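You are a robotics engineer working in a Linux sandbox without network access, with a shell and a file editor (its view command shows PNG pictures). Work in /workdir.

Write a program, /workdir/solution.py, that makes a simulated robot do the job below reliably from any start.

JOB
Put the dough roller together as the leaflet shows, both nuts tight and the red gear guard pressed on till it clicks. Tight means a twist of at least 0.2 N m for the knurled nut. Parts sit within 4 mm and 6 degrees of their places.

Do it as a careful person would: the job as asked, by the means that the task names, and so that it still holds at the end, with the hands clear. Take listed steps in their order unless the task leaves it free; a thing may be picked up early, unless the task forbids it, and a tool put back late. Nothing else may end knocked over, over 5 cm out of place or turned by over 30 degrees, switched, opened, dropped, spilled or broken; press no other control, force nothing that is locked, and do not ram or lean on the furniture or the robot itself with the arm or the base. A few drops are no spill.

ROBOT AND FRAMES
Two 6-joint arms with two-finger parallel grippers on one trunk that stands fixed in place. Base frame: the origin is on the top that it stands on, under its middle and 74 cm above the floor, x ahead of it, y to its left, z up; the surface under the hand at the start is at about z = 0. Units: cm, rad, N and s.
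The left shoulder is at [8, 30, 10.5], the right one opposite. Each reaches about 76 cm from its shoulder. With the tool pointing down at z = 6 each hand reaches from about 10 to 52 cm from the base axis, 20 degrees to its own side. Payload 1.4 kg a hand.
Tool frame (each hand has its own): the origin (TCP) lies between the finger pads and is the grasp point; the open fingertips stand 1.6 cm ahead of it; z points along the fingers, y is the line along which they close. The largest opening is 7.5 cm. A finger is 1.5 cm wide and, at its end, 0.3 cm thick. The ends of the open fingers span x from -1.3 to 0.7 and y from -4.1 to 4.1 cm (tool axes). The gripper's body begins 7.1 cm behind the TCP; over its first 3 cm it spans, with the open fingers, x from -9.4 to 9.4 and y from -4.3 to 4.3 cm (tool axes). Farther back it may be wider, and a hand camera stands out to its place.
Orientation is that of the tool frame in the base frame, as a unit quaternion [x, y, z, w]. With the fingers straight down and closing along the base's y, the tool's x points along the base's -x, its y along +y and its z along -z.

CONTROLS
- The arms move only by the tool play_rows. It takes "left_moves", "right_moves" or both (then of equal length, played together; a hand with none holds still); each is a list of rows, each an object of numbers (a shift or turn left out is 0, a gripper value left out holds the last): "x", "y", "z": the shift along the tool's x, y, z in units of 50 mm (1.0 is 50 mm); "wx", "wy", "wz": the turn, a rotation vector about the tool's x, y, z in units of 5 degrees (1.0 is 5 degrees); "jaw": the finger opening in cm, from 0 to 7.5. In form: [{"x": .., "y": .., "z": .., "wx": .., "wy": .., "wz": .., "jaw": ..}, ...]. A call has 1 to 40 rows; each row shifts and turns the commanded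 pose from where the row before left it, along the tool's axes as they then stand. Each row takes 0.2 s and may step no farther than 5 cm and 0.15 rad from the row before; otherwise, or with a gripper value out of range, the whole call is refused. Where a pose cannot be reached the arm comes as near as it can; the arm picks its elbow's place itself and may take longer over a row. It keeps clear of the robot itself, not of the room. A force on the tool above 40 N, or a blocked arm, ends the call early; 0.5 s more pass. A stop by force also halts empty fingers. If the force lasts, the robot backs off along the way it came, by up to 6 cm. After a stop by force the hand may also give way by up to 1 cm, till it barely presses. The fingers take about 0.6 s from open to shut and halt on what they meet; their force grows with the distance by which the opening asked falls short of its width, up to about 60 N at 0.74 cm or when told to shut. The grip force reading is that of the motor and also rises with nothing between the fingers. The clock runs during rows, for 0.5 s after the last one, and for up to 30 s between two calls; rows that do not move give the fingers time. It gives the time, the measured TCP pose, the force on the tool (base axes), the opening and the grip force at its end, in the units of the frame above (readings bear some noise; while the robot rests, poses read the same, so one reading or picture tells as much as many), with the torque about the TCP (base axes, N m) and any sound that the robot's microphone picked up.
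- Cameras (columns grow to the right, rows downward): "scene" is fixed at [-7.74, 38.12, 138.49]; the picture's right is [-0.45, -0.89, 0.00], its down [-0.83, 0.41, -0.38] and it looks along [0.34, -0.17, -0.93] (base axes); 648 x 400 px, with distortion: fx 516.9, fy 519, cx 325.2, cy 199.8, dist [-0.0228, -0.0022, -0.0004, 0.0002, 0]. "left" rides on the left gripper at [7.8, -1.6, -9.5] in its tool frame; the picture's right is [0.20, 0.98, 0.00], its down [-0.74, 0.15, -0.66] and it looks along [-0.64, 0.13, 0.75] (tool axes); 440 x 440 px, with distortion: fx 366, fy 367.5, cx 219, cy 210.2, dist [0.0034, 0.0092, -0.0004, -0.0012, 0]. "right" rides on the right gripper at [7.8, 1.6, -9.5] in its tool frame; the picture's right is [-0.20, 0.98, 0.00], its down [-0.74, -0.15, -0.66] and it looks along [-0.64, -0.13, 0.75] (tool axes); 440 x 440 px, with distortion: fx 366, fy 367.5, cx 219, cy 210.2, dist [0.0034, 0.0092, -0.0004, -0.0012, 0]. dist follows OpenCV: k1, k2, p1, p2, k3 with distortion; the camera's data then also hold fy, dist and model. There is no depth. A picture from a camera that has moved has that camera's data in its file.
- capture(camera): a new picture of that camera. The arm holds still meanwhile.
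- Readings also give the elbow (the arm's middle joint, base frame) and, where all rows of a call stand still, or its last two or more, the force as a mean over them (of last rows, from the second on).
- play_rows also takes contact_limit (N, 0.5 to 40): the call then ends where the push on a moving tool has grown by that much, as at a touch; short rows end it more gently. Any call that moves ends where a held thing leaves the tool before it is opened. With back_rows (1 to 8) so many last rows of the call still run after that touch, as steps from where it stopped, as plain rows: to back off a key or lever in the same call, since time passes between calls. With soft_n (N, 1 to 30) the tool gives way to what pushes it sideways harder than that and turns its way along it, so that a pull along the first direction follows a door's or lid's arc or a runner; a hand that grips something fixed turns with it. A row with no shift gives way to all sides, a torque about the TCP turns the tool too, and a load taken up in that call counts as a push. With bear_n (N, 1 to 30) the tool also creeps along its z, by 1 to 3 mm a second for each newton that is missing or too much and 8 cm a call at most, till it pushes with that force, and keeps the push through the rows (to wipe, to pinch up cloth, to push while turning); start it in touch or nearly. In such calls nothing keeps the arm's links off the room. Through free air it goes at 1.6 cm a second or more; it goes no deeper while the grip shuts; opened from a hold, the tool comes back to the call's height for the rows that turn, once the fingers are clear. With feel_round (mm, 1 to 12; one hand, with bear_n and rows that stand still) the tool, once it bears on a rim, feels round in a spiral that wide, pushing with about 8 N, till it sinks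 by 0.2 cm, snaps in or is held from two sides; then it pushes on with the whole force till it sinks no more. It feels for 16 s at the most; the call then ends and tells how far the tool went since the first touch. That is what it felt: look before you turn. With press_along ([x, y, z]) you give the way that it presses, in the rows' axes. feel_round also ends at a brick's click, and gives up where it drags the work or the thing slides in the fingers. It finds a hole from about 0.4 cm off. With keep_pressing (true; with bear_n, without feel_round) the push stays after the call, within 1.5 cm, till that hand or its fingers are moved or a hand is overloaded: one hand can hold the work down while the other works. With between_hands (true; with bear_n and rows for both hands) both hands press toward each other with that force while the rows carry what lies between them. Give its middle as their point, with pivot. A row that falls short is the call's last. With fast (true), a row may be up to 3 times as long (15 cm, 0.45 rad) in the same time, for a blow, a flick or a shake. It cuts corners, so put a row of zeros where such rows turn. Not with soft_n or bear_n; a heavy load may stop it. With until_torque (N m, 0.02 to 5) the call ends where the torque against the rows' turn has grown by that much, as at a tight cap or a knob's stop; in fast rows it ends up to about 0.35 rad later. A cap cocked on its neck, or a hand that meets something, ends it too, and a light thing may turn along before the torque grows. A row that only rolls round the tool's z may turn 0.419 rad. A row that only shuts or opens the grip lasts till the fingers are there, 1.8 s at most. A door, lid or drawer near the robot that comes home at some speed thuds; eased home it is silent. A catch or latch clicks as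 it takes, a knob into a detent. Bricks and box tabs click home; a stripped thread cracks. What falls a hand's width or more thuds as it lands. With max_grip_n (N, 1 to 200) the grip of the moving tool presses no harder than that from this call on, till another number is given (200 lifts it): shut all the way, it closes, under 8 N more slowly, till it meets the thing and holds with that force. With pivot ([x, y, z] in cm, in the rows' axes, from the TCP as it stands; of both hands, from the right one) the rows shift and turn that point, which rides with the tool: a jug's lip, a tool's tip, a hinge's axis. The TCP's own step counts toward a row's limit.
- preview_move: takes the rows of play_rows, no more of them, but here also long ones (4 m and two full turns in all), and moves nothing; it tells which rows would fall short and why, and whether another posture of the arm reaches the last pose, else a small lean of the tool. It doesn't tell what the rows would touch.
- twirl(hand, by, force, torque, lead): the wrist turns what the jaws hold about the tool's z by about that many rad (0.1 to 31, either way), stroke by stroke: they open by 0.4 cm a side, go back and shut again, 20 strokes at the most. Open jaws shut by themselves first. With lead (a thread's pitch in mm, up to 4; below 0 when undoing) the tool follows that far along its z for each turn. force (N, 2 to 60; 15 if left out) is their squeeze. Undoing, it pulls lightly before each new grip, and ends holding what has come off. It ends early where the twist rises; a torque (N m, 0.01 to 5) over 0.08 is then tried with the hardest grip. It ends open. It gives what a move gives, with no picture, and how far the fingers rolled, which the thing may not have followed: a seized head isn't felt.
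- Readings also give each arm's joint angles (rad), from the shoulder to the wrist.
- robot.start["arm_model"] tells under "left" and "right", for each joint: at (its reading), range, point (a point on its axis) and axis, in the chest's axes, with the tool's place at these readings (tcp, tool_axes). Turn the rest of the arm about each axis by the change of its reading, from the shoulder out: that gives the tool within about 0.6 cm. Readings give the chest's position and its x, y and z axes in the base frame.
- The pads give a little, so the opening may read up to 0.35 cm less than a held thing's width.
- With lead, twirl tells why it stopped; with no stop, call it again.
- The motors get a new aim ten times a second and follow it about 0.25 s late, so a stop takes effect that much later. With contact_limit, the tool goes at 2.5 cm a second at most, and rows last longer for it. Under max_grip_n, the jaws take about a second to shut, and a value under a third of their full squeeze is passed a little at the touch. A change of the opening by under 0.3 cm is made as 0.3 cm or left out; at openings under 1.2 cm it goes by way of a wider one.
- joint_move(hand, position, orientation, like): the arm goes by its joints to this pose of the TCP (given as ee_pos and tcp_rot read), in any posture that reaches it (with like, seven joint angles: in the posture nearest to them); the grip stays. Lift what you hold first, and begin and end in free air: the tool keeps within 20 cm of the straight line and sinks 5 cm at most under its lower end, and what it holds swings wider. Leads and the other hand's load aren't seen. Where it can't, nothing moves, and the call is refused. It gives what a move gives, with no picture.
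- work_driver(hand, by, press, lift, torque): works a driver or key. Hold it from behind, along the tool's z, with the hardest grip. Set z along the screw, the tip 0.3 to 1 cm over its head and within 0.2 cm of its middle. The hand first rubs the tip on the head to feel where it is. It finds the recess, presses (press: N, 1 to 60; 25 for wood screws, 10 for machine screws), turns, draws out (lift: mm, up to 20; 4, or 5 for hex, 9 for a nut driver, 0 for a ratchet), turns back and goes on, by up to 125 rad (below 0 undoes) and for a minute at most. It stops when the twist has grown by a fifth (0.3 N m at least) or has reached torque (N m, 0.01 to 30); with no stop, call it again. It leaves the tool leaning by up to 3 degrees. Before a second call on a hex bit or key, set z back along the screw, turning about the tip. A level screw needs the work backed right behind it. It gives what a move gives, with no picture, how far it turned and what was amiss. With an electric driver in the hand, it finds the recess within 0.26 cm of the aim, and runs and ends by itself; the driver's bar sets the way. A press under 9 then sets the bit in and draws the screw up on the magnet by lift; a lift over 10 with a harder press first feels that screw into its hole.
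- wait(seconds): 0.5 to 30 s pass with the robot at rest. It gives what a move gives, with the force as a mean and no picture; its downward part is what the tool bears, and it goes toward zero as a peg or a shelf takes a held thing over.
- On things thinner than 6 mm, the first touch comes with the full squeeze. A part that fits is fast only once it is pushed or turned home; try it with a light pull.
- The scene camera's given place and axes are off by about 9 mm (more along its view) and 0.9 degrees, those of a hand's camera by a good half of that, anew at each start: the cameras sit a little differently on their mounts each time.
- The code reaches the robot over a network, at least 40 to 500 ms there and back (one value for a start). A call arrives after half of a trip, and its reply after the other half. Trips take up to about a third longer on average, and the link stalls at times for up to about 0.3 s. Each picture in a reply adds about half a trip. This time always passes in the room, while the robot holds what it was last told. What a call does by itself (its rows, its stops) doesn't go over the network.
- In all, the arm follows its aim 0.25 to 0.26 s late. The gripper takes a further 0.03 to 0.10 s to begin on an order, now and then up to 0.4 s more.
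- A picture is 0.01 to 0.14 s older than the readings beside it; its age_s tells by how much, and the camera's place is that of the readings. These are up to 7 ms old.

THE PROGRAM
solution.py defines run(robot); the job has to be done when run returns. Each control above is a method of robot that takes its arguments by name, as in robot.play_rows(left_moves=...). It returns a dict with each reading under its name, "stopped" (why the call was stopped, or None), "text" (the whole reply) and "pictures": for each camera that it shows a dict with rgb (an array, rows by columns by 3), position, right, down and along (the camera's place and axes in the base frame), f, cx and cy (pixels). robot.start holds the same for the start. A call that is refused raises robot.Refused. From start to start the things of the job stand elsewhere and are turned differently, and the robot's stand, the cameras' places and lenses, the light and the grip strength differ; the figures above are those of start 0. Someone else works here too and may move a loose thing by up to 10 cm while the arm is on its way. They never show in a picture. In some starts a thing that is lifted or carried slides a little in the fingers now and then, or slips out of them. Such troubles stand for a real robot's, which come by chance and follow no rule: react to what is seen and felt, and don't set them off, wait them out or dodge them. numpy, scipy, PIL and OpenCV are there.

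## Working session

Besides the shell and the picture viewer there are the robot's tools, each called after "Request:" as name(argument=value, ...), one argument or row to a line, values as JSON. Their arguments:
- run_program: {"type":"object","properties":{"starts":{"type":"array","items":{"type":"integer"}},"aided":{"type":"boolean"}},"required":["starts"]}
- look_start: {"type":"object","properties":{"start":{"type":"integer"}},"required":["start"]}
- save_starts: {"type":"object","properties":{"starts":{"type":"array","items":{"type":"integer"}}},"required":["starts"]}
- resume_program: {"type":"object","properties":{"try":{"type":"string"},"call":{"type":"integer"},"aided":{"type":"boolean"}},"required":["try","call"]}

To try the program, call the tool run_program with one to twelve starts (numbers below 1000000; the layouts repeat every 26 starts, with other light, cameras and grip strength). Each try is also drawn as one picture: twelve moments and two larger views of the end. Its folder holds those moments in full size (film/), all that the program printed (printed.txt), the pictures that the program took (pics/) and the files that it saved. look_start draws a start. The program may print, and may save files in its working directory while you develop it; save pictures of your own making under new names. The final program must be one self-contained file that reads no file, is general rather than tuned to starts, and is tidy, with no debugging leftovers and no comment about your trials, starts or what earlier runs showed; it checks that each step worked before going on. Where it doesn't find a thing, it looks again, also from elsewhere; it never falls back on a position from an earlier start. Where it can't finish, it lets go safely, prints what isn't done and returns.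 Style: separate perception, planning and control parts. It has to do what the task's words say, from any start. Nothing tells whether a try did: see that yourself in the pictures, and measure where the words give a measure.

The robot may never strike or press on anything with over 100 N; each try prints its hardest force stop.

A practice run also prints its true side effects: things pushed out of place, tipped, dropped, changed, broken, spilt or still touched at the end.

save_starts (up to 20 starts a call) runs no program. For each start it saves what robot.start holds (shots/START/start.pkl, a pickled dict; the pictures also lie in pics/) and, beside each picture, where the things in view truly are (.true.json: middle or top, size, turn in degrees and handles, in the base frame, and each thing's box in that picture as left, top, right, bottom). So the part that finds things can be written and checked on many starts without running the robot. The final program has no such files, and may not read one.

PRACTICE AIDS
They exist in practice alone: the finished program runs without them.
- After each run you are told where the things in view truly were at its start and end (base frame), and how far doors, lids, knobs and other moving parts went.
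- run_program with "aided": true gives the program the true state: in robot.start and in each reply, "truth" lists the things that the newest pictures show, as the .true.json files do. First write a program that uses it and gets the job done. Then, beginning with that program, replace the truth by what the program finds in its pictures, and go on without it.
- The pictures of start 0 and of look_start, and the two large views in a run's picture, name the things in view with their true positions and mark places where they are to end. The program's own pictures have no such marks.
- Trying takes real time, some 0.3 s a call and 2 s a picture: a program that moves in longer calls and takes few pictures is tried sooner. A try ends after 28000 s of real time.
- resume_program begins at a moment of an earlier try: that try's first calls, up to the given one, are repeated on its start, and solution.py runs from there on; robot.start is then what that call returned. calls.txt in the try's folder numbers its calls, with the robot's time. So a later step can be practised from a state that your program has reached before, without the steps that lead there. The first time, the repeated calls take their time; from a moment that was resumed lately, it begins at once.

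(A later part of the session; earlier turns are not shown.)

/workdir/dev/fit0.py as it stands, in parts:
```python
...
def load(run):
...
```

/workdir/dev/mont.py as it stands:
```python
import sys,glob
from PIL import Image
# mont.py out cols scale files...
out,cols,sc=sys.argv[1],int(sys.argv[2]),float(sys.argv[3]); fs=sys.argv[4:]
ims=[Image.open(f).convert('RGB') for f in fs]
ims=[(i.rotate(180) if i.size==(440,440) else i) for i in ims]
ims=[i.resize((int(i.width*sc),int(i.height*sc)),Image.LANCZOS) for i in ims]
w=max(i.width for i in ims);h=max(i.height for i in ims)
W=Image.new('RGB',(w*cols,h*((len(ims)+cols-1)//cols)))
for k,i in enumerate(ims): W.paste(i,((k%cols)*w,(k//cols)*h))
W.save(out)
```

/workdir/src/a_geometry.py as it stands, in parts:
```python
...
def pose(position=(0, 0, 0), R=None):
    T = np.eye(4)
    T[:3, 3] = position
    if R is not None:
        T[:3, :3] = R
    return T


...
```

```bash
cd /workdir; ls -la --time-style=full-iso runs/01*/printed.txt; cat runs/010*/printed.txt
```

```text
-rw-r--r-- 1 agent agent 9679 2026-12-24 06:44:37.879422820 +0000 runs/010_start0/printed.txt
-rw-r--r-- 1 agent agent 9773 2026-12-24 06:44:41.304525397 +0000 runs/010_start2/printed.txt
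-rw-r--r-- 1 agent agent 9736 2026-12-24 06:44:35.323422935 +0000 runs/010_start5/printed.txt
0 [-0.02 -0.    0.07 -0.19  0.18  0.02] [ 0.06 -0.06 -0.02] 5.1 [0.2, 0.1, -0.4]
1 [ 0.02 -0.05 -0.   -0.1   0.01 -0.2 ] [ 0.03 -0.01  0.03] 6.1 [2.0, -0.8, 1.9]
2 [-0.29 -0.3   0.27 -0.36 -0.35 -0.37] [ 0.03 -0.07  0.03] 6.9 [-0.4, -1.0, -0.6]
3 [-0.46 -0.41  0.57 -0.34 -0.53 -0.57] [-0.08 -0.12 -0.06] 7.8 [-0.3, -0.5, -0.6]
4 [-0.23 -0.52  0.69 -0.56 -0.22 -0.2 ] [-0.05 -0.06 -0.06] 8.6 [0.1, -1.0, -0.9]
5 [-0.27 -0.17  0.31 -0.31 -0.38 -0.38] [ 0.02 -0.05 -0.05] 9.4 [-0.9, -0.5, -0.4]
6 [-0.52 -0.42  0.56 -0.56 -0.63 -0.63] [ 0.01 -0.12 -0.04] 10.2 [-1.0, -0.2, -1.2]
8 [-0.36 -0.36  0.51 -0.55 -0.5  -0.48] [ 0.03 -0.07 -0.04] 11.1 [-1.3, -0.7, -1.8]
12 [-0.18 -0.24  0.55 -0.51 -0.24 -0.51] [ 0.03 -0.06 -0.12] 11.9 [-0.6, -0.6, -0.6]
11 [ 0.02  0.01  0.28 -0.22 -0.12 -0.29] [ 0.02  0.02 -0.12] 12.7 [0.0, 0.0, -1.0]
10 [ 0.25  0.14  0.11 -0.05  0.1  -0.16] [ 0.02  0.08 -0.11] 13.5 [2.3, 0.0, 1.3]
9 [ 0.11  0.06  0.28 -0.23  0.13 -0.05] [ 0.04  0.01 -0.14] 14.3 [3.5, 1.6, 2.9]
8 [ 0.28  0.33  0.03 -0.01  0.46  0.11] [ 0.06  0.01 -0.16] 15.2 [-0.6, -0.1, -1.1]
7 [ 0.09 -0.05  0.29 -0.3   0.11  0.26] [ 0.04  0.03 -0.1 ] 16.0 [1.5, 0.5, 0.7]
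6 [-0.02  0.22  0.17 -0.05  0.25  0.17] [ 0.02 -0.07 -0.18] 16.8 [-0.2, 0.9, -1.4]
4 [-0.14  0.18  0.07 -0.06 -0.05 -0.27] [ 0.04 -0.07 -0.11] 17.6 [1.1, -0.1, 1.6]
2 [ 0.06  0.5  -0.25  0.23  0.35  0.07] [ 0.07 -0.07 -0.13] 18.5 [1.0, 0.5, 1.5]
0 [ 0.15  0.49  0.02 -0.17  0.29  0.16] [ 0.16  0.   -0.22] 19.3 [4.4, 0.5, 3.0]
-4 [ 0.28  0.19  0.26 -0.07  0.45  0.1 ] [-0.    0.01 -0.21] 20.1 [1.0, 0.5, 0.1]
wait [ 0.28  0.18  0.29 -0.09  0.45  0.1 ] [-0.    0.01 -0.22] 23.7 [0.7, 1.3, -0.1]
('dither', 1.0, 1, 1) [-0.06 -0.19  0.29 -0.32  0.04  0.01] [ 0.02 -0.04 -0.03] 27.0 [-0.7, 0.7, -0.5]
('dither', 1.0, 1, -1) [-0.08 -0.24  0.35 -0.21 -0.07 -0.  ] [-0.05 -0.02 -0.05] 30.2 [0.0, 0.1, 1.5]
('dither', 1.0, 2, 1) [-0.07 -0.26  0.6  -0.42 -0.11 -0.22] [-0.03 -0.02 -0.14] 35.3 [-1.1, 0.7, -0.3]
('dither', 1.0, 2, -1) [-0.1  -0.32  0.77 -0.67 -0.13 -0.25] [ 0.02 -0.03 -0.18] 40.3 [0.4, 0.8, -0.2]
('dither', 2.0, 1, 1) [-0.07 -0.3   0.43 -0.24  0.05 -0.01] [-0.07 -0.05 -0.06] 43.6 [0.1, -0.9, 1.2]
('dither', 2.0, 1, -1) [-0.07 -0.11  0.34 -0.33  0.05 -0.01] [ 0.03 -0.05 -0.09] 46.8 [0.0, 0.2, -0.3]
('dither', 2.0, 2, 1) [-0.03 -0.36  0.66 -0.39 -0.07 -0.07] [-0.08  0.   -0.13] 51.9 [-0.6, -0.4, 0.6]
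('dither', 2.0, 2, -1) [-0.07  0.06  0.4  -0.55 -0.09 -0.1 ] [ 0.14 -0.02 -0.18] 56.9 [-0.4, 0.1, 0.4]
(np.float64(15.955280904564702), 24, -40)
low [ 0.09  0.26 -0.46 -0.12 -0.14 -0.26] [ 0.29 -0.07  0.06] 59.9 [0.3, -0.9, 1.5]
time: 62.9
left_ee_pos: [37.9, 30.04, 23.93]
left_tcp_rot: [0.002, 0.967, -0.001, 0.254]
left_contact_force: [-0.1, 0.0, -0.8]
left_wrist_torque: [0.01, 0.01, 0.04]
left_opening: 7.49
left_grasp_force: 0.0
left_joint angles: [-0.002, -0.045, 0.0, 1.443, 1.229, 1.569, -0.003]
left_elbow: [6.79, 30.0, 36.91]
right_ee_pos: [24.03, -40.05, 1.65]
right_tcp_rot: [-0.001, 1.0, 0.001, 0.002]
right_contact_force: [-0.4, 0.0, -0.3]
right_wrist_torque: [0.04, 0.03, -0.03]
right_opening: 0.0
right_grasp_force: 41.2
right_joint angles: [-0.422, -0.003, 0.0, 2.274, 0.869, 1.567, -0.424]
right_elbow: [7.69, 
touch [-0.19 -2.   -2.28  4.12 -0.2  -0.31] [ 0.03 -0.05  1.65] 62.9 [-0.4, 0.0, -0.3]
still [-0.17 -2.   -2.25  4.09 -0.2  -0.29] [ 0.03 -0.04  1.64] 64.1 [0.3, 1.1, -0.6]
[24.03, -40.04, 1.64] [-0.11, 0.2, 0.37]
{'stopped': None, 'text': 'every row is in reach', 'every row is in reach': '', 'truth': [{'name': 'roller frame', 'centre': [27.2, 17.2, 6.9], 'size': [22.5, 17.6, 13.8], 'yaw': 6.0, 'tilt': 0, 'foot_top_z': [0.0, 13.8]}, {'name': 'short bearing', 'centre': [44.7, 8.1, 1.2], 'size': [2.4, 3.6, 2.4], 'yaw': 172.0, 'tilt': 0, 'foot_top_z': [0.0, 2.4]}, {'name': 'tall bearing', 'centre': [12.9, -16.4, 2.1], 'size': [2.4, 3.6, 4.2], 'yaw': 131.0, 'tilt': 0, 'foot_top_z': [0.0, 4.2]}, {'name': 'bearing cap', 'centre': [31.6, -13.8, 0.6], 'size': [1.8, 7.6, 1.2], 'yaw': 146.0, 'tilt': 0, 'foot_top_z': [0.0, 1.2]}, {'name': 'short bearing', 'centre': [36.9, -27.8, 1.2], 'size': [2.4, 3.6, 2.4], 'yaw': 112.0, 'tilt': 0, 'foot_top_z': [0.0, 2.4]}, {'name':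 'tall bearing', 'centre': [38.7, -19.5, 2.1], 'size': [2.4, 3.6, 4.2], 'yaw': 130.0, 'tilt': 0, 'foot_top_z': [0.0, 4.2]}, {'name': 'bearing cap', 'centre': [28.9, -0.5, 0.6], 'size': [1.8, 7.6, 1.2], 'yaw': 78.0, 'tilt': 0, 'foot_top_z': [0.0, 1.2]}, {'name': 'plain roll', 'centre': [44.7, 39.1, 4.6], 'size': [19.1, 4.1, 4.1], 'yaw': -78.0, 'tilt': 11, 'foot_top_z': [2.2, 7.0]}, {'name': 'handwheel roll', 'centre': [53.0, 43.2, 4.6], 'size': [23.6, 8.0, 8.0], 'yaw': -78.0, 'tilt': 11, 'foot_top_z': [-0.1, 9.3]}, {'name': 'feed plate', 'centre': [60.1, -13.0, 0.9], 'size': [16.0, 5.0, 1.8], 'yaw': -74.0, 'tilt': 0, 'foot_top_z': [0.0, 1.8]}, {'name': 'feed plate', 'centre': [56.2, 12.6, 0.9], 'size': [16.0, 5.0, 1.8], 'yaw': 168.0, 'tilt': 0, 'foot_top_z': [0.0, 1.8]}, {'name': 'knurled nut', 'centre': [17.9, 0.3, 0.9], 'size': [2.7, 2.7, 1.7], 'yaw': -168.0, 'tilt': 0, 'foot_top_z': [0.0, 1.7]}, {'name': 'knurled nut', 'centre': [24.3, 39.5, 0.9], 'size': [2.7, 2.7, 1.7], 'yaw': -46.0, 'tilt': 0, 'foot_top_z': [0.0, 1.7]}, {'name': 'gear guard', 'centre': [20.7, 52.4, 6.0], 'size': [2.5, 5.6, 11.9], 'yaw': -96.0, 'tilt': 0, 'foot_top_z': [0.0, 11.9]}, {'name': 'roll rest', 'centre': [49.0, 41.1, 2.4], 'size': [17.0, 12.0, 4.8], 'yaw': -78.0, 'tilt': 0, 'foot_top_z': [0.0, 4.8]}, {'name': 'plate rest', 'centre': [48.4, -10.3, 0.6], 'size': [9.0, 14.4, 1.2], 'yaw': -85.0, 'tilt': 0, 'foot_top_z': [0.0, 1.2]}], 'pictures': {}}
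up3 [23.96, -40.06, 4.41] [-0.001, 1.0, 0.001, 0.001]
jm [-0.04 -0.44  0.06  0.06 -0.14 -0.27] [0.   0.01 0.12] 65.8 [1.9, -0.9, 0.9]
time: 69.2
left_ee_pos: [37.9, 30.03, 23.93]
left_tcp_rot: [0.002, 0.967, -0.001, 0.254]
left_contact_force: [-0.4, -0.6, 0.4]
left_wrist_torque: [0.02, -0.01, 0.01]
left_opening: 7.49
left_grasp_force: 0.1
left_joint angles: [-0.002, -0.045, 0.0, 1.443, 1.229, 1.569, -0.003]
left_elbow: [6.79, 30.0, 36.91]
right_ee_pos: [23.77, -39.95, 1.65]
right_tcp_rot: [-0.001, 1.0, 0.002, -0.002]
right_contact_force: [1.0, -0.8, 0.0]
right_wrist_torque: [0.04, 0.01, 0.02]
right_opening: 0.0
right_grasp_force: 40.6
right_joint angles: [-0.422, -0.005, 0.0, 2.278, 0.874, 1.567, -0.426]
right_elbow: [7.7, -
touch [-0.17 -2.14 -2.04  4.49 -0.11 -0.29] [-0.23  0.05  1.65] 69.2 [1.0, -0.8, 0.0]
still [-0.17 -2.13 -2.03  4.47 -0.11 -0.29] [-0.23  0.05  1.64] 70.5 [0.0, 0.0, 0.8]
[23.77, -39.95, 1.64] [-0.08, 0.35, 0.51]
{'stopped': None, 'text': 'every row is in reach', 'every row is in reach': '', 'truth': [{'name': 'roller frame', 'centre': [27.2, 17.2, 6.9], 'size': [22.5, 17.6, 13.8], 'yaw': 6.0, 'tilt': 0, 'foot_top_z': [0.0, 13.8]}, {'name': 'short bearing', 'centre': [44.7, 8.1, 1.2], 'size': [2.4, 3.6, 2.4], 'yaw': 172.0, 'tilt': 0, 'foot_top_z': [0.0, 2.4]}, {'name': 'tall bearing', 'centre': [12.9, -16.4, 2.1], 'size': [2.4, 3.6, 4.2], 'yaw': 131.0, 'tilt': 0, 'foot_top_z': [0.0, 4.2]}, {'name': 'bearing cap', 'centre': [31.6, -13.8, 0.6], 'size': [1.8, 7.6, 1.2], 'yaw': 146.0, 'tilt': 0, 'foot_top_z': [0.0, 1.2]}, {'name': 'short bearing', 'centre': [36.9, -27.8, 1.2], 'size': [2.4, 3.6, 2.4], 'yaw': 112.0, 'tilt': 0, 'foot_top_z': [0.0, 2.4]}, {'name': 'tall bearing', 'centre': [38.7, -19.5, 2.1], 'size': [2.4, 3.6, 4.2], 'yaw': 130.0, 'tilt': 0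, 'foot_top_z': [0.0, 4.2]}, {'name': 'bearing cap', 'centre': [28.9, -0.5, 0.6], 'size': [1.8, 7.6, 1.2], 'yaw': 78.0, 'tilt': 0, 'foot_top_z': [0.0, 1.2]}, {'name': 'plain roll', 'centre': [44.7, 39.1, 4.6], 'size': [19.1, 4.1, 4.1], 'yaw': -78.0, 'tilt': 11, 'foot_top_z': [2.2, 7.0]}, {'name': 'handwheel roll', 'centre': [53.0, 43.2, 4.6], 'size': [23.6, 8.0, 8.0], 'yaw': -78.0, 'tilt': 11, 'foot_top_z': [-0.1, 9.3]}, {'name': 'feed plate', 'centre': [60.1, -13.0, 0.9], 'size': [16.0, 5.0, 1.8], 'yaw': -74.0, 'tilt': 0, 'foot_top_z': [0.0, 1.8]}, {'name': 'feed plate', 'centre': [56.2, 12.6, 0.9], 'size': [16.0, 5.0, 1.8], 'yaw': 168.0, 'tilt': 0, 'foot_top_z': [0.0, 1.8]}, {'name': 'knurled nut', 'centre': [17.9, 0.3, 0.9], 'size': [2.7, 2.7, 1.7], 'yaw': -168.0, 'tilt': 0, 'foot_top_z': [0.0, 1.7]}, {'name': 'knurled nut', 'centre': [24.3, 39.5, 0.9], 'size': [2.7, 2.7, 1.7], 'yaw': -46.0, 'tilt': 0, 'foot_top_z': [0.0, 1.7]}, {'name': 'gear guard', 'centre': [20.7, 52.4, 6.0], 'size': [2.5, 5.6, 11.9], 'yaw': -96.0, 'tilt': 0, 'foot_top_z': [0.0, 11.9]}, {'name': 'roll rest', 'centre': [49.0, 41.1, 2.4], 'size': [17.0, 12.0, 4.8], 'yaw': -78.0, 'tilt': 0, 'foot_top_z': [0.0, 4.8]}, {'name': 'plate rest', 'centre': [48.4, -10.3, 0.6], 'size': [9.0, 14.4, 1.2], 'yaw': -85.0, 'tilt': 0, 'foot_top_z': [0.0, 1.2]}], 'pictures': {}}
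up3 [23.78, -39.95, 4.33] [-0.001, 1.0, 0.001, 0.001]
jm [ 0.07 -0.47 -0.02  0.03 -0.08 -0.16] [0.07 0.01 0.16] 72.3 [0.1, 0.3, 1.5]
time: 75.9
left_ee_pos: [37.9, 30.03, 23.93]
left_tcp_rot: [0.002, 0.967, -0.001, 0.254]
left_contact_force: [-0.2, -0.3, -0.5]
left_mean force: [0.2, -0.01, 0.12]
left_wrist_torque: [0.01, 0.01, -0.01]
left_opening: 7.49
left_grasp_force: 0.0
left_joint angles: [-0.002, -0.045, 0.0, 1.443, 1.229, 1.569, -0.003]
left_elbow: [6.79, 30.0, 36.91]
right_ee_pos: [24.07, -40.02, 1.64]
right_tcp_rot: [-0.002, 1.0, 0.0, 0.003]
right_contact_force: [0.8, 0.0, 7.2]
right_mean force: [-0.1, -0.02, 4.35]
ri
bear [-0.03  2.07  3.76 -6.15 -0.14 -0.26] [ 0.07 -0.02 -2.36] 75.9 [0.8, 0.0, 7.2]
still [-0.03  2.07  3.76 -6.15 -0.14 -0.26] [ 0.07 -0.02 -2.36] 77.1 [-0.6, -1.1, 6.1]
[24.07, -40.02, 1.64] [0.4, -0.12, 6.19]
up3 [23.92, -39.98, 3.85] [-0.001, 1.0, 0.002, -0.001]
0 [ 0.28  0.1   0.04 -0.07  0.46  0.49] [ 0.03  0.04 -0.06] 5.1 [1.6, 0.1, 1.1]
1 [ 0.08 -0.16  0.32 -0.34  0.23  0.28] [ 0.02 -0.01 -0.06] 6.2 [0.3, 0.6, 0.6]
2 [ 0.05 -0.41  0.33 -0.25  0.14 -0.01] [-0.06 -0.02  0.04] 7.3 [2.2, 0.0, 1.9]
3 [-0.17 -0.14  0.36 -0.21 -0.16 -0.23] [-0.03 -0.06 -0.09] 8.2 [-1.9, -0.4, -3.4]
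4 [-0.24 -0.31  0.44 -0.25 -0.47 -0.41] [-0.07 -0.01 -0.05] 9.0 [-0.9, -0.4, -1.6]
5 [-0.06 -0.47  0.71 -0.54 -0.16  0.02] [-0.05  0.02 -0.09] 9.8 [-1.0, 0.5, -0.3]
6 [-0.14 -0.25  0.39 -0.22 -0.44 -0.17] [-0.06  0.05 -0.06] 10.7 [1.3, -0.9, 0.8]
8 [-0.07 -0.6   0.82 -0.63 -0.27 -0.11] [-0.07  0.03 -0.07] 11.5 [-2.6, -0.6, -1.5]
12 [-0.11 -0.37  0.38 -0.33 -0.03 -0.01] [-0.03 -0.05  0.01] 12.3 [0.1, 0.4, 0.3]
11 [ 0.07 -0.09  0.1  -0.07  0.06  0.09] [-0.02  0.02 -0.  ] 13.2 [0.2, 0.4, -0.1]
10 [ 0.21  0.15 -0.14  0.18  0.3   0.34] [-0.01  0.04 -0.01] 14.0 [0.5, 0.4, 0.9]
9 [ 0.33  0.13  0.1  -0.02  0.32  0.15] [ 0.01  0.08 -0.1 ] 14.9 [4.2, -0.8, 2.9]
8 [ 0.29  0.04  0.28 -0.08  0.42  0.59] [-0.04  0.06 -0.14] 15.7 [1.2, 0.5, 0.7]
7 [ 0.14  0.07  0.16 -0.06  0.35  0.16] [-0.   -0.02 -0.11] 16.5 [0.9, -0.6, 1.2]
6 [ 0.37  0.31 -0.06  0.17  0.6   0.39] [ 0.    0.04 -0.13] 17.4 [0.1, 0.9, -0.3]
4 [ 0.2   0.15 -0.04  0.15  0.44  0.09] [-0.03 -0.02 -0.06] 18.2 [-0.2, 0.4, -1.3]
2 [ 0.25  0.34 -0.16  0.06  0.33  0.5 ] [ 0.08  0.06 -0.09] 19.1 [0.5, 1.0, 0.5]
0 [-0.01  0.11  0.09  0.01  0.12  0.14] [-0.01 -0.03 -0.1 ] 19.9 [1.0, 0.5, -0.1]
-4 [ 0.27  0.09 -0.02  0.17  0.59  0.3 ] [-0.05 -0.02 -0.05] 20.8 [2.3, 1.5, 1.5]
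wait [ 0.28  0.21 -0.13  0.29  0.61  0.32] [-0.05 -0.02 -0.06] 24.4 [-0.1, -0.7, 1.3]
('dither', 1.0, 1, 1) [-0.02 -0.12  0.27 -0.15  0.08  0.03] [-0.03 -0.03 -0.07] 27.9 [-0.4, -0.3, -1.0]
('dither', 1.0, 1, -1) [ 0.13 -0.12  0.3  -0.17 -0.    0.08] [-0.03  0.07 -0.08] 31.1 [-1.2, -0.1, -0.4]
('dither', 1.0, 2, 1) [-0.02 -0.22  0.27 -0.14  0.02 -0.19] [-0.05 -0.03 -0.02] 36.4 [-0.1, -0.8, -0.1]
('dither', 1.0, 2, -1) [ 0.09  0.2  -0.03 -0.06  0.15  0.24] [ 0.07  0.02 -0.07] 41.5 [-0.1, -0.1, 0.1]
('dither', 2.0, 1, 1) [-0.14  0.22  0.02 -0.09 -0.11 -0.29] [ 0.08 -0.06 -0.1 ] 44.7 [0.3, -0.2, 0.1]
('dither', 2.0, 1, -1) [-0.08 -0.02  0.21 -0.3   0.16 -0.04] [ 0.07 -0.09 -0.07] 48.0 [0.5, 0.9, -0.1]
('dither', 2.0, 2, 1) [-0.18 -0.15  0.56 -0.39 -0.12 -0.21] [-0.01 -0.07 -0.18] 53.1 [-0.1, -0.3, -1.3]
('dither', 2.0, 2, -1) [-0.13 -0.25  0.56 -0.39 -0.22 -0.14] [-0.03 -0.01 -0.13] 58.2 [0.3, -0.4, 0.5]
(np.float64(14.928717822953438), 30, -40)
low [-0.05 -0.15 -0.19 -0.01 -0.37 -0.05] [0.15 0.03 0.12] 60.9 [0.5, -0.4, 1.3]
time: 63.9
left_ee_pos: [37.89, 29.88, 24.01]
left_tcp_rot: [0.001, 0.967, -0.002, 0.255]
left_contact_force: [0.8, -0.7, -1.0]
left_wrist_torque: [0.02, 0.0, 0.01]
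left_opening: 7.5
left_grasp_force: 0.0
left_joint angles: [0.002, -0.045, 0.0, 1.44, 1.232, 1.567, 0.002]
left_elbow: [6.81, 30.02, 36.91]
right_ee_pos: [30.1, -39.93, 1.65]
right_tcp_rot: [-0.001, 1.0, 0.003, 0.003]
right_contact_force: [0.4, -0.7, 0.7]
right_wrist_torque: [0.03, -0.02, -0.05]
right_opening: 0.0
right_grasp_force: 35.2
right_joint angles: [-0.339, 0.201, 0.0, 2.047, 0.89, 1.564, -0.34]
right_elbow: [12.89, -32.39
touch [-0.04 -1.74 -2.09  3.63 -0.44 -0.15] [0.1  0.07 1.65] 63.9 [0.4, -0.7, 0.7]
still [-0.01 -1.71 -2.09  3.58 -0.08 -0.13] [ 0.08 -0.02  1.64] 65.1 [-0.4, 0.3, 0.4]
[30.08, -40.02, 1.64] [-0.07, -0.04, -0.13]
{'stopped': None, 'text': 'every row is in reach', 'every row is in reach': '', 'truth': [{'name': 'roller frame', 'centre': [26.8, 9.1, 6.9], 'size': [22.5, 17.6, 13.8], 'yaw': 94.0, 'tilt': 0, 'foot_top_z': [0.0, 13.8]}, {'name': 'short bearing', 'centre': [10.8, -16.8, 1.2], 'size': [2.4, 3.6, 2.4], 'yaw': 168.0, 'tilt': 0, 'foot_top_z': [0.0, 2.4]}, {'name': 'tall bearing', 'centre': [12.5, -8.3, 2.1], 'size': [2.4, 3.6, 4.2], 'yaw': 11.0, 'tilt': 0, 'foot_top_z': [0.0, 4.2]}, {'name': 'bearing cap', 'centre': [30.5, -12.8, 0.6], 'size': [1.8, 7.6, 1.2], 'yaw': 98.0, 'tilt': 0, 'foot_top_z': [0.0, 1.2]}, {'name': 'short bearing', 'centre': [58.2, -5.7, 1.2], 'size': [2.4, 3.6, 2.4], 'yaw': -170.0, 'tilt': 0, 'foot_top_z': [0.0, 2.4]}, {'name': 'tall bearing', 'centre': [20.4, -26.3, 2.1], 'size': [2.4, 3.6, 4.2], 'yaw': 69.0, 'tilt': 0, 'foot_top_z': [0.0, 4.2]}, {'name': 'bearing cap', 'centre': [41.7, -20.7, 0.6], 'size': [1.8, 7.6, 1.2], 'yaw': 36.0, 'tilt': 0, 'foot_top_z': [0.0, 1.2]}, {'name': 'plain roll', 'centre': [33.7, 39.2, 4.6], 'size': [19.1, 4.1, 4.1], 'yaw': -96.0, 'tilt': 11, 'foot_top_z': [2.2, 7.0]}, {'name': 'handwheel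 roll', 'centre': [42.9, 40.4, 4.6], 'size': [23.6, 8.0, 8.0], 'yaw': -96.0, 'tilt': 11, 'foot_top_z': [-0.1, 9.3]}, {'name': 'feed plate', 'centre': [51.3, -19.7, 1.5], 'size': [16.0, 5.0, 1.8], 'yaw': 7.0, 'tilt': 4, 'foot_top_z': [0.0, 3.1]}, {'name': 'feed plate', 'centre': [49.9, 11.8, 0.9], 'size': [16.0, 5.0, 1.8], 'yaw': -117.0, 'tilt': 0, 'foot_top_z': [0.0, 1.8]}, {'name': 'knurled nut', 'centre': [24.4, 46.3, 0.9], 'size': [2.7, 2.7, 1.7], 'yaw': 149.0, 'tilt': 0, 'foot_top_z': [0.0, 1.7]}, {'name': 'gear guard', 'centre': [55.3, 28.5, 6.0], 'size': [2.5, 5.6, 11.9], 'yaw': 31.0, 'tilt': 0, 'foot_top_z': [0.0, 11.9]}, {'name': 'roll rest', 'centre': [38.4, 39.7, 2.4], 'size': [17.0, 12.0, 4.8], 'yaw': -96.0, 'tilt': 0, 'foot_top_z': [0.0, 4.8]}, {'name': 'plate rest', 'centre': [44.6, -10.0, 0.6], 'size': [9.0, 14.4, 1.2], 'yaw': -90.0, 'tilt': 0, 'foot_top_z': [0.0, 1.2]}, {'name': 'rolling pin', 'centre': [66.6, -43.0, 2.8], 'size': [42.0, 5.5, 5.5], 'yaw': 0.0, 'tilt': 0, 'foot_top_z': [0.0, 5.5], 'handles': [[49.6, -43.0, 2.8], [83.6, -43.0, 2.8]]}], 'pictures': {}}
up3 [29.92, -39.92, 4.31] [-0.001, 1.0, 0.002, -0.003]
jm [ 0.12 -0.16 -0.02 -0.03 -0.08 -0.11] [0.07 0.05 0.07] 67.0 [1.8, -0.9, 0.6]
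time: 70.5
left_ee_pos: [37.89, 29.88, 24.01]
left_tcp_rot: [0.001, 0.967, -0.002, 0.255]
left_contact_force: [-0.7, -0.6, 0.9]
left_wrist_torque: [-0.03, -0.01, 0.0]
left_opening: 7.5
left_grasp_force: 0.0
left_joint angles: [0.002, -0.045, 0.0, 1.44, 1.232, 1.567, 0.002]
left_elbow: [6.81, 30.02, 36.91]
right_ee_pos: [29.9, -39.91, 1.7]
right_tcp_rot: [-0.001, 1.0, 0.002, -0.001]
right_contact_force: [0.2, -1.4, 0.0]
right_wrist_torque: [0.0, 0.05, 0.03]
right_opening: 0.0
right_grasp_force: 35.0
right_joint angles: [-0.339, 0.197, 0.0, 2.051, 0.895, 1.569, -0.34]
right_elbow: [12.81, -32.4,
touch [ 0.02 -1.82 -2.04  4.04 -0.18 -0.1 ] [-0.1   0.09  1.7 ] 70.5 [0.2, -1.4, 0.0]
still [ 0.01 -1.88 -1.91  3.98 -0.18 -0.11] [-0.14  0.1   1.68] 71.8 [0.4, -0.2, -0.1]
[29.86, -39.9, 1.68] [0.84, -0.03, 0.5]
{'stopped': None, 'text': 'every row is in reach', 'every row is in reach': '', 'truth': [{'name': 'roller frame', 'centre': [26.8, 9.1, 6.9], 'size': [22.5, 17.6, 13.8], 'yaw': 94.0, 'tilt': 0, 'foot_top_z': [0.0, 13.8]}, {'name': 'short bearing', 'centre': [10.8, -16.8, 1.2], 'size': [2.4, 3.6, 2.4], 'yaw': 168.0, 'tilt': 0, 'foot_top_z': [0.0, 2.4]}, {'name': 'tall bearing', 'centre': [12.5, -8.3, 2.1], 'size': [2.4, 3.6, 4.2], 'yaw': 11.0, 'tilt': 0, 'foot_top_z': [0.0, 4.2]}, {'name': 'bearing cap', 'centre': [30.5, -12.8, 0.6], 'size': [1.8, 7.6, 1.2], 'yaw': 98.0, 'tilt': 0, 'foot_top_z': [0.0, 1.2]}, {'name': 'short bearing', 'centre': [58.2, -5.7, 1.2], 'size': [2.4, 3.6, 2.4], 'yaw': -170.0, 'tilt': 0, 'foot_top_z': [0.0, 2.4]}, {'name': 'tall bearing', 'centre': [20.4, -26.3, 2.1], 'size': [2.4, 3.6, 4.2], 'yaw': 69.0, 'tilt': 0, 'foot_top_z': [0.0, 4.2]}, {'name': 'bearing cap', 'centre': [41.7, -20.7, 0.6], 'size': [1.8, 7.6, 1.2], 'yaw': 36.0, 'tilt': 0, 'foot_top_z':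 [0.0, 1.2]}, {'name': 'plain roll', 'centre': [33.7, 39.2, 4.6], 'size': [19.1, 4.1, 4.1], 'yaw': -96.0, 'tilt': 11, 'foot_top_z': [2.2, 7.0]}, {'name': 'handwheel roll', 'centre': [42.9, 40.4, 4.6], 'size': [23.6, 8.0, 8.0], 'yaw': -96.0, 'tilt': 11, 'foot_top_z': [-0.1, 9.3]}, {'name': 'feed plate', 'centre': [51.3, -19.7, 1.5], 'size': [16.0, 5.0, 1.8], 'yaw': 7.0, 'tilt': 4, 'foot_top_z': [0.0, 3.1]}, {'name': 'feed plate', 'centre': [49.9, 11.8, 0.9], 'size': [16.0, 5.0, 1.8], 'yaw': -117.0, 'tilt': 0, 'foot_top_z': [0.0, 1.8]}, {'name': 'knurled nut', 'centre': [24.4, 46.3, 0.9], 'size': [2.7, 2.7, 1.7], 'yaw': 149.0, 'tilt': 0, 'foot_top_z': [0.0, 1.7]}, {'name': 'gear guard', 'centre': [55.3, 28.5, 6.0], 'size': [2.5, 5.6, 11.9], 'yaw': 31.0, 'tilt': 0, 'foot_top_z': [0.0, 11.9]}, {'name': 'roll rest', 'centre': [38.4, 39.7, 2.4], 'size': [17.0, 12.0, 4.8], 'yaw': -96.0, 'tilt': 0, 'foot_top_z': [0.0, 4.8]}, {'name': 'plate rest', 'centre': [44.6, -10.0, 0.6], 'size': [9.0, 14.4, 1.2], 'yaw': -90.0, 'tilt': 0, 'foot_top_z': [0.0, 1.2]}, {'name': 'rolling pin', 'centre': [66.6, -43.0, 2.8], 'size': [42.0, 5.5, 5.5], 'yaw': 0.0, 'tilt': 0, 'foot_top_z': [0.0, 5.5], 'handles': [[49.6, -43.0, 2.8], [83.6, -43.0, 2.8]]}], 'pictures': {}}
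up3 [29.98, -39.91, 4.4] [-0.001, 1.0, 0.002, -0.003]
jm [-0.01 -0.09 -0.13  0.15 -0.15 -0.12] [0.03 0.02 0.09] 73.6 [1.5, -0.5, 1.7]
time: 77.3
left_ee_pos: [37.89, 29.89, 24.01]
left_tcp_rot: [0.001, 0.967, -0.002, 0.255]
left_contact_force: [-0.3, -0.4, 0.9]
left_mean force: [0.11, -0.17, -0.11]
left_wrist_torque: [0.0, -0.02, 0.01]
left_opening: 7.5
left_grasp_force: 0.0
left_joint angles: [0.002, -0.045, 0.0, 1.44, 1.232, 1.567, 0.002]
left_elbow: [6.81, 30.02, 36.91]
right_ee_pos: [30.07, -39.98, 1.59]
right_tcp_rot: [-0.001, 1.0, 0.001, 0.002]
right_contact_force: [0.9, 0.3, 7.1]
right_mean force: [0.39, 0.12, 3.98]
rig
bear [-0.01  1.99  3.48 -5.65 -0.18 -0.12] [ 0.07  0.02 -2.41] 77.3 [0.9, 0.3, 7.1]
still [-0.01  1.98  3.47 -5.63 -0.18 -0.12] [ 0.07  0.02 -2.4 ] 78.6 [1.3, 0.1, 6.0]
[30.07, -39.98, 1.6] [0.84, -0.41, 6.66]
up3 [29.79, -39.86, 3.56] [-0.001, 1.0, 0.003, -0.005]
0 [-0.11  0.13 -0.04 -0.56  0.13  0.06] [ 0.27 -0.09  0.01] 4.9 [1.4, 1.4, 0.2]
1 [-0.26  0.02  0.08 -0.23 -0.16 -0.22] [ 0.08 -0.1  -0.03] 5.7 [-2.6, -0.2, -1.9]
2 [ 0.06 -0.07  0.29 -0.29  0.12 -0.23] [ 0.04 -0.03 -0.09] 6.4 [-2.9, 0.2, -2.6]
3 [-0.02 -0.31  0.5  -0.52 -0.2  -0.41] [ 0.03  0.01 -0.06] 7.2 [0.0, 0.2, -1.3]
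4 [-0.13 -0.19  0.11 -0.19 -0.19 -0.23] [ 0.01 -0.02  0.05] 8.0 [1.4, -1.4, 0.7]
5 [ 0.1  -0.5   0.51 -0.56 -0.27 -0.03] [-0.    0.13  0.02] 8.7 [0.1, -0.6, 0.1]
6 [ 0.03 -0.5   0.45 -0.27 -0.35 -0.37] [-0.1   0.09  0.03] 9.5 [-0.5, -0.1, -1.7]
8 [-0.08 -0.27  0.29 -0.33 -0.17 -0.25] [ 0.01 -0.01  0.01] 10.2 [1.9, -0.6, 3.0]
12 [-0.06 -0.43  0.71 -0.47 -0.28 -0.15] [-0.07  0.03 -0.11] 11.0 [-0.4, -0.3, -1.4]
11 [ 0.19 -0.18  0.46 -0.22 -0.03  0.1 ] [-0.07  0.1  -0.12] 11.8 [-0.1, -0.8, -0.7]
10 [ 0.29  0.02  0.07 -0.14  0.16  0.2 ] [ 0.04  0.11 -0.03] 12.6 [0.5, 0.9, 0.9]
9 [ 0.48  0.26 -0.15  0.11  0.39  0.4 ] [ 0.04  0.15 -0.05] 13.3 [0.5, -0.1, 0.8]
8 [ 0.15  0.25 -0.21  0.21  0.27  0.48] [ 0.01  0.03 -0.02] 14.1 [0.6, 0.2, 1.1]
7 [ 0.4   0.5  -0.46  0.46  0.52  0.73] [ 0.02  0.1  -0.04] 14.8 [0.8, 0.6, 1.2]
6 [ 0.22  0.44 -0.52  0.52  0.34  0.4 ] [0.   0.04 0.01] 15.6 [1.4, 0.0, 0.3]
4 [ 0.3  -0.02  0.14  0.03  0.46  0.2 ] [-0.06  0.03 -0.06] 16.4 [1.2, 1.2, 0.7]
2 [ 0.09  0.11 -0.11  0.25  0.2   0.  ] [-0.05 -0.02 -0.02] 17.1 [1.8, 0.8, 0.8]
0 [ 0.4  -0.13  0.32 -0.14  0.62  0.58] [-0.06  0.06 -0.09] 18.0 [-2.6, 0.1, -3.4]
-4 [ 0.19  0.4  -0.21  0.19  0.4   0.5 ] [ 0.05  0.01 -0.1 ] 18.8 [1.0, 0.1, 0.1]
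wait [ 0.26  0.37 -0.17  0.18  0.54  0.55] [ 0.04  0.01 -0.1 ] 22.4 [1.0, 0.0, 0.0]
('dither', 1.0, 1, 1) [ 0.17 -0.22  0.53 -0.31  0.1  -0.02] [-0.05  0.05 -0.14] 25.5 [-0.3, -0.2, -0.5]
('dither', 1.0, 1, -1) [ 0.07 -0.1   0.23 -0.24  0.08  0.  ] [ 0.02  0.01 -0.05] 28.8 [-0.9, 0.5, -1.5]
('dither', 1.0, 2, 1) [ 0.06  0.01  0.04 -0.14 -0.06 -0.09] [ 0.05  0.04 -0.01] 33.8 [0.0, -0.3, 0.7]
('dither', 1.0, 2, -1) [ 0.32  0.07  0.06 -0.15  0.36 -0.03] [ 0.06  0.05 -0.05] 38.7 [0.0, 0.7, 0.4]
('dither', 2.0, 1, 1) [ 0.22  0.13 -0.05 -0.1   0.25  0.12] [ 0.08  0.04 -0.03] 41.8 [1.3, -0.2, 1.3]
('dither', 2.0, 1, -1) [ 0.35 -0.07  0.18 -0.24  0.27  0.13] [ 0.04  0.1  -0.04] 45.0 [-1.6, -0.3, -2.1]
('dither', 2.0, 2, 1) [-0.01  0.23 -0.21  0.1   0.07 -0.07] [ 0.06 -0.03 -0.01] 49.9 [0.0, 0.1, 0.9]
('dither', 2.0, 2, -1) [-0.1  -0.08  0.38 -0.29  0.02 -0.16] [ 0.01 -0.07 -0.13] 54.9 [1.0, -0.4, -0.3]
(np.float64(10.819429464123962), 40, -40)
unreachable [ 40. -40.  14.] [-0.25  0.51  1.12  1.51  1.57 -0.25]
low [-0.   -0.13  0.78 -0.4  -0.05 -0.23] [-0.21  0.05 -0.23] 56.6 [0.0, -1.1, 0.6]
time: 57.6
left_ee_pos: [37.96, 29.96, 24.19]
left_tcp_rot: [-0.001, 0.966, -0.001, 0.257]
left_contact_force: [0.8, 0.5, -0.3]
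left_wrist_torque: [0.02, -0.01, 0.05]
left_opening: 7.5
left_grasp_force: 0.0
left_joint angles: [0.002, -0.045, 0.0, 1.433, 1.232, 1.571, 0.003]
left_elbow: [6.81, 30.0, 36.9]
right_ee_pos: [39.8, -39.88, 3.77]
right_tcp_rot: [-0.002, 1.0, 0.003, -0.003]
right_contact_force: [2.2, -1.0, 0.1]
right_wrist_torque: [-0.05, 0.03, 0.0]
right_opening: 7.5
right_grasp_force: 0.0
right_joint angles: [-0.255, 0.515, 0.0, 1.524, 1.108, 1.567, -0.258]
right_elbow: [20.52, -33.8
touch [ 0.02 -2.52 -4.94  7.89 -0.25 -0.21] [-0.2   0.12  3.77] 57.6 [2.2, -1.0, 0.1]
still [ 0.11 -2.51 -4.94  7.87 -0.25 -0.24] [-0.18  0.17  3.76] 58.7 [0.2, 1.3, 0.6]
[39.82, -39.83, 3.76] [0.15, -0.03, 0.16]
{'stopped': None, 'text': 'every row is in reach', 'every row is in reach': '', 'truth': [{'name': 'roller frame', 'centre': [56.4, 17.0, 6.9], 'size': [22.5, 17.6, 13.8], 'yaw': 92.0, 'tilt': 0, 'foot_top_z': [0.0, 13.8]}, {'name': 'short bearing', 'centre': [35.5, 21.1, 1.2], 'size': [2.4, 3.6, 2.4], 'yaw': 67.0, 'tilt': 0, 'foot_top_z': [0.0, 2.4]}, {'name': 'tall bearing', 'centre': [52.9, -1.5, 2.1], 'size': [2.4, 3.6, 4.2], 'yaw': -175.0, 'tilt': 0, 'foot_top_z': [0.0, 4.2]}, {'name': 'bearing cap', 'centre': [18.2, 19.9, 0.6], 'size': [1.8, 7.6, 1.2], 'yaw': -157.0, 'tilt': 0, 'foot_top_z': [0.0, 1.2]}, {'name': 'short bearing', 'centre': [28.9, 6.2, 1.2], 'size': [2.4, 3.6, 2.4], 'yaw': 177.0, 'tilt': 0, 'foot_top_z': [0.0, 2.4]}, {'name': 'tall bearing', 'centre': [33.0, -29.5, 2.1], 'size': [2.4, 3.6, 4.2], 'yaw': -87.0, 'tilt': 0, 'foot_top_z': [0.0, 4.2]}, {'name': 'bearing cap', 'centre': [16.7, 3.0, 0.6], 'size': [1.8, 7.6, 1.2], 'yaw': -9.0, 'tilt': 0, 'foot_top_z': [0.0, 1.2]}, {'name': 'plain roll', 'centre': [38.2, 38.6, 4.6], 'size': [19.1, 4.1, 4.1], 'yaw': -79.0, 'tilt': 11, 'foot_top_z':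 [2.2, 7.0]}, {'name': 'handwheel roll', 'centre': [46.7, 42.5, 4.6], 'size': [23.6, 8.0, 8.0], 'yaw': -79.0, 'tilt': 11, 'foot_top_z': [-0.1, 9.3]}, {'name': 'feed plate', 'centre': [24.7, -28.4, 0.9], 'size': [16.0, 5.0, 1.8], 'yaw': 92.0, 'tilt': 0, 'foot_top_z': [0.0, 1.8]}, {'name': 'feed plate', 'centre': [50.2, -18.1, 1.6], 'size': [16.0, 5.0, 1.8], 'yaw': 106.0, 'tilt': 17, 'foot_top_z': [0.0, 3.2]}, {'name': 'knurled nut', 'centre': [24.2, 17.0, 0.9], 'size': [2.7, 2.7, 1.7], 'yaw': -66.0, 'tilt': 0, 'foot_top_z': [0.0, 1.7]}, {'name': 'knurled nut', 'centre': [37.9, 63.5, 0.9], 'size': [2.7, 2.7, 1.7], 'yaw': 98.0, 'tilt': 0, 'foot_top_z': [0.0, 1.7]}, {'name': 'gear guard', 'centre': [26.3, 42.1, 6.0], 'size': [2.5, 5.6, 11.9], 'yaw': -179.0, 'tilt': 0, 'foot_top_z': [0.0, 11.9]}, {'name': 'plate rest', 'centre': [39.2, -14.2, 0.6], 'size': [9.0, 14.4, 1.2], 'yaw': -66.0, 'tilt': 0, 'foot_top_z': [0.0, 1.2]}, {'name': 'roll rest', 'centre': [42.6, 40.5, 2.4], 'size': [17.0, 12.0, 4.8], 'yaw': -79.0, 'tilt': 0, 'foot_top_z': [0.0, 4.8]}], 'pictures': {}}
up3 [39.82, -39.83, 6.37] [-0.003, 1.0, 0.004, -0.005]
jm [-0.01 -0.25 -0.33  0.42 -0.28 -0.24] [0.04 0.05 0.29] 60.4 [1.0, -0.2, 0.6]
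time: 63.9
left_ee_pos: [37.95, 29.94, 24.18]
left_tcp_rot: [-0.001, 0.966, -0.001, 0.257]
left_contact_force: [0.4, 0.0, 0.1]
left_wrist_torque: [0.0, 0.0, -0.02]
left_opening: 7.5
left_grasp_force: 0.0
left_joint angles: [0.002, -0.045, 0.0, 1.435, 1.232, 1.571, 0.003]
left_elbow: [6.81, 30.0, 36.9]
right_ee_pos: [39.95, -39.92, 1.8]
right_tcp_rot: [-0.003, 1.0, 0.001, 0.003]
right_contact_force: [0.6, -0.6, 0.2]
right_wrist_torque: [0.0, 0.05, 0.01]
right_opening: 7.5
right_grasp_force: 0.0
right_joint angles: [-0.253, 0.532, 0.0, 1.576, 1.028, 1.567, -0.258]
right_elbow: [20.91, -33.92, 33
touch [ 0.05 -1.73 -1.65  3.08 -0.2  -0.3 ] [-0.05  0.08  1.8 ] 63.9 [0.6, -0.6, 0.2]
still [-0.03 -1.62 -1.81  3.24 -0.17 -0.26] [-0.06  0.03  1.8 ] 65.1 [-0.1, -0.1, 0.6]
[39.94, -39.97, 1.8] [-1.19, 0.34, 0.0]
{'stopped': None, 'text': 'every row is in reach', 'every row is in reach': '', 'truth': [{'name': 'roller frame', 'centre': [56.4, 17.0, 6.9], 'size': [22.5, 17.6, 13.8], 'yaw': 92.0, 'tilt': 0, 'foot_top_z': [0.0, 13.8]}, {'name': 'short bearing', 'centre': [35.5, 21.1, 1.2], 'size': [2.4, 3.6, 2.4], 'yaw': 67.0, 'tilt': 0, 'foot_top_z': [0.0, 2.4]}, {'name': 'tall bearing', 'centre': [52.9, -1.5, 2.1], 'size': [2.4, 3.6, 4.2], 'yaw': -175.0, 'tilt': 0, 'foot_top_z': [0.0, 4.2]}, {'name': 'bearing cap', 'centre': [18.2, 19.9, 0.6], 'size': [1.8, 7.6, 1.2], 'yaw': -157.0, 'tilt': 0, 'foot_top_z': [0.0, 1.2]}, {'name': 'short bearing', 'centre': [28.9, 6.2, 1.2], 'size': [2.4, 3.6, 2.4], 'yaw': 177.0, 'tilt': 0, 'foot_top_z': [0.0, 2.4]}, {'name': 'tall bearing', 'centre': [33.0, -29.5, 2.1], 'size': [2.4, 3.6, 4.2], 'yaw': -87.0, 'tilt': 0, 'foot_top_z': [0.0, 4.2]}, {'name': 'bearing cap', 'centre': [16.7, 3.0, 0.6], 'size': [1.8, 7.6, 1.2], 'yaw': -9.0, 'tilt': 0, 'foot_top_z':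 [0.0, 1.2]}, {'name': 'plain roll', 'centre': [38.2, 38.6, 4.6], 'size': [19.1, 4.1, 4.1], 'yaw': -79.0, 'tilt': 11, 'foot_top_z': [2.2, 7.0]}, {'name': 'handwheel roll', 'centre': [46.7, 42.5, 4.6], 'size': [23.6, 8.0, 8.0], 'yaw': -79.0, 'tilt': 11, 'foot_top_z': [-0.1, 9.3]}, {'name': 'feed plate', 'centre': [24.7, -28.4, 0.9], 'size': [16.0, 5.0, 1.8], 'yaw': 92.0, 'tilt': 0, 'foot_top_z': [0.0, 1.8]}, {'name': 'feed plate', 'centre': [50.2, -18.1, 1.6], 'size': [16.0, 5.0, 1.8], 'yaw': 106.0, 'tilt': 17, 'foot_top_z': [0.0, 3.2]}, {'name': 'knurled nut', 'centre': [24.2, 17.0, 0.9], 'size': [2.7, 2.7, 1.7], 'yaw': -66.0, 'tilt': 0, 'foot_top_z': [0.0, 1.7]}, {'name': 'knurled nut', 'centre': [37.9, 63.5, 0.9], 'size': [2.7, 2.7, 1.7], 'yaw': 98.0, 'tilt': 0, 'foot_top_z': [0.0, 1.7]}, {'name': 'gear guard', 'centre': [26.3, 42.1, 6.0], 'size': [2.5, 5.6, 11.9], 'yaw': -179.0, 'tilt': 0, 'foot_top_z': [0.0, 11.9]}, {'name': 'plate rest', 'centre': [39.2, -14.2, 0.6], 'size': [9.0, 14.4, 1.2], 'yaw': -66.0, 'tilt': 0, 'foot_top_z': [0.0, 1.2]}, {'name': 'roll rest', 'centre': [42.6, 40.5, 2.4], 'size': [17.0, 12.0, 4.8], 'yaw': -79.0, 'tilt': 0, 'foot_top_z': [0.0, 4.8]}], 'pictures': {}}
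up3 [40.11, -40.05, 4.41] [-0.002, 1.0, 0.003, -0.003]
jm [-0.02  0.29  0.1   0.02 -0.25 -0.25] [-0.08  0.06 -0.21] 66.7 [2.6, -0.9, 0.5]
time: 70.3
left_ee_pos: [37.95, 29.94, 24.17]
left_tcp_rot: [-0.001, 0.966, -0.001, 0.257]
left_contact_force: [1.2, -0.5, 1.0]
left_mean force: [0.5, 0.11, 0.6]
left_wrist_torque: [-0.02, 0.0, 0.0]
left_opening: 7.5
left_grasp_force: 0.1
left_joint angles: [0.002, -0.045, 0.0, 1.435, 1.232, 1.571, 0.003]
left_elbow: [6.81, 30.0, 36.9]
right_ee_pos: [40.1, -40.0, 1.67]
right_tcp_rot: [-0.002, 1.0, 0.0, 0.004]
right_contact_force: [0.8, 0.1, 6.1]
right_mean force: [1.32, -0.11, 3.76]
right_wrist_
bear [ 0.01  1.12  3.67 -5.23 -0.12 -0.22] [ 0.1   0.   -2.33] 70.3 [0.8, 0.1, 6.1]
still [ 0.04  1.1   3.68 -5.22 -0.12 -0.19] [ 0.1   0.02 -2.32] 71.4 [1.2, -0.9, 5.9]
[40.1, -39.98, 1.68] [1.71, 0.19, 5.55]
up3 [39.85, -40.06, 3.25] [-0.001, 1.0, 0.003, -0.006]
```

```bash
cd /workdir
python - <<'E'
import pickle,json,numpy as np
np.set_printoptions(precision=0,suppress=True)
for s in range(26):
    st=pickle.load(open(f'shots/{s}/start.pkl','rb')); p=st['pictures']['scene']
    th=json.load(open(f'shots/{s}/pics/000_scene.true.json'))['things']
    pin=[t['centre'][:2]+[t['yaw']] for t in th if t['name']=='rolling pin']
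    print(s,np.array(st['left_ee_pos']),np.array(st['right_ee_pos']),'cam',np.array(p['position']),round(p['f']),pin,[t['name'] for t in th if 'leaf' in t['name']])
E
python dev/mont.py /tmp/a.png 1 2 shots/19/pics/000_scene.png
```

```text
0 [40. 30. 11.] [ 40. -30.  12.] cam [ -8.  38. 138.] 517 [] []
1 [40. 30. 13.] [ 40. -30.  12.] cam [ 13.  28. 117.] 493 [[66.6, -33.0, 0.0]] []
2 [40. 30. 11.] [ 40. -30.  12.] cam [ 19.  22. 106.] 418 [[66.6, -43.0, 0.0]] []
3 [39. 30. 13.] [ 40. -30.  12.] cam [ 13.  23. 119.] 488 [[61.6, -23.0, 0.0]] []
4 [19. 62. 11.] [ 40. -30.  12.] cam [ 19.  14. 118.] 345 [[66.6, -23.0, 0.0]] []
5 [40. 30. 12.] [ 40. -30.  13.] cam [-15.  17. 144.] 517 [] []
6 [39. 30. 14.] [ 40. -30.  12.] cam [ -8.  10. 144.] 517 [[61.6, -38.0, 0.0]] []
7 [40. 30. 11.] [ 19. -63.  12.] cam [  7.   0. 114.] 404 [] []
8 [40. 30. 10.] [ 40. -30.  12.] cam [ 19.   2. 111.] 353 [] []
9 [40. 30. 10.] [ 40. -30.  13.] cam [ -4. -36. 140.] 517 [] []
10 [40. 30. 11.] [ 40. -30.  12.] cam [ 14.  37. 110.] 364 [] []
11 [40. 30. 11.] [ 40. -30.  12.] cam [ 16.  28. 116.] 426 [[66.6, -23.0, 0.0]] []
12 [40. 30. 11.] [ 40. -30.  12.] cam [ 22.  24. 114.] 369 [] []
13 [40. 30. 12.] [ 40. -30.  11.] cam [-16.  54. 150.] 517 [[66.6, -23.0, 0.0]] ['leaflet']
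14 [39. 30. 11.] [ 40. -30.  12.] cam [ 23. -12. 110.] 346 [] ['leaflet']
15 [21. 63. 10.] [ 40. -30.  13.] cam [  5.  23. 119.] 454 [[66.6, -33.0, 0.0]] []
16 [21. 51. 12.] [ 40. -30.  13.] cam [  1.  -7. 107.] 410 [] []
17 [40. 30. 12.] [ 40. -30.  12.] cam [ -5.  51. 149.] 517 [[66.6, -23.0, 0.0]] []
18 [40. 30. 11.] [ 19. -63.  12.] cam [-13.   7. 150.] 517 [] []
19 [40. 30. 12.] [ 39. -22.  12.] cam [ 41.  29. 108.] 353 [] ['leaflet']
20 [40. 30. 12.] [ 16. -54.  12.] cam [15. 47. 90.] 370 [] []
21 [40. 30. 12.] [ 40. -30.  12.] cam [ 17.  15. 113.] 469 [[66.6, -53.0, 0.0]] []
22 [31. 30. 13.] [ 40. -30.  12.] cam [ 21.   9. 109.] 471 [] []
23 [40. 30. 11.] [ 40. -30.  12.] cam [  4.  -8. 154.] 517 [] ['leaflet']
24 [39. 30. 11.] [ 40. -30.  12.] cam [ 19.  -1. 111.] 324 [[66.6, -53.0, 0.0]] []
25 [24. 61. 11.] [ 40. -30.  12.] cam [  9.   6. 114.] 373 [[66.6, -33.0, 0.0]] []
```

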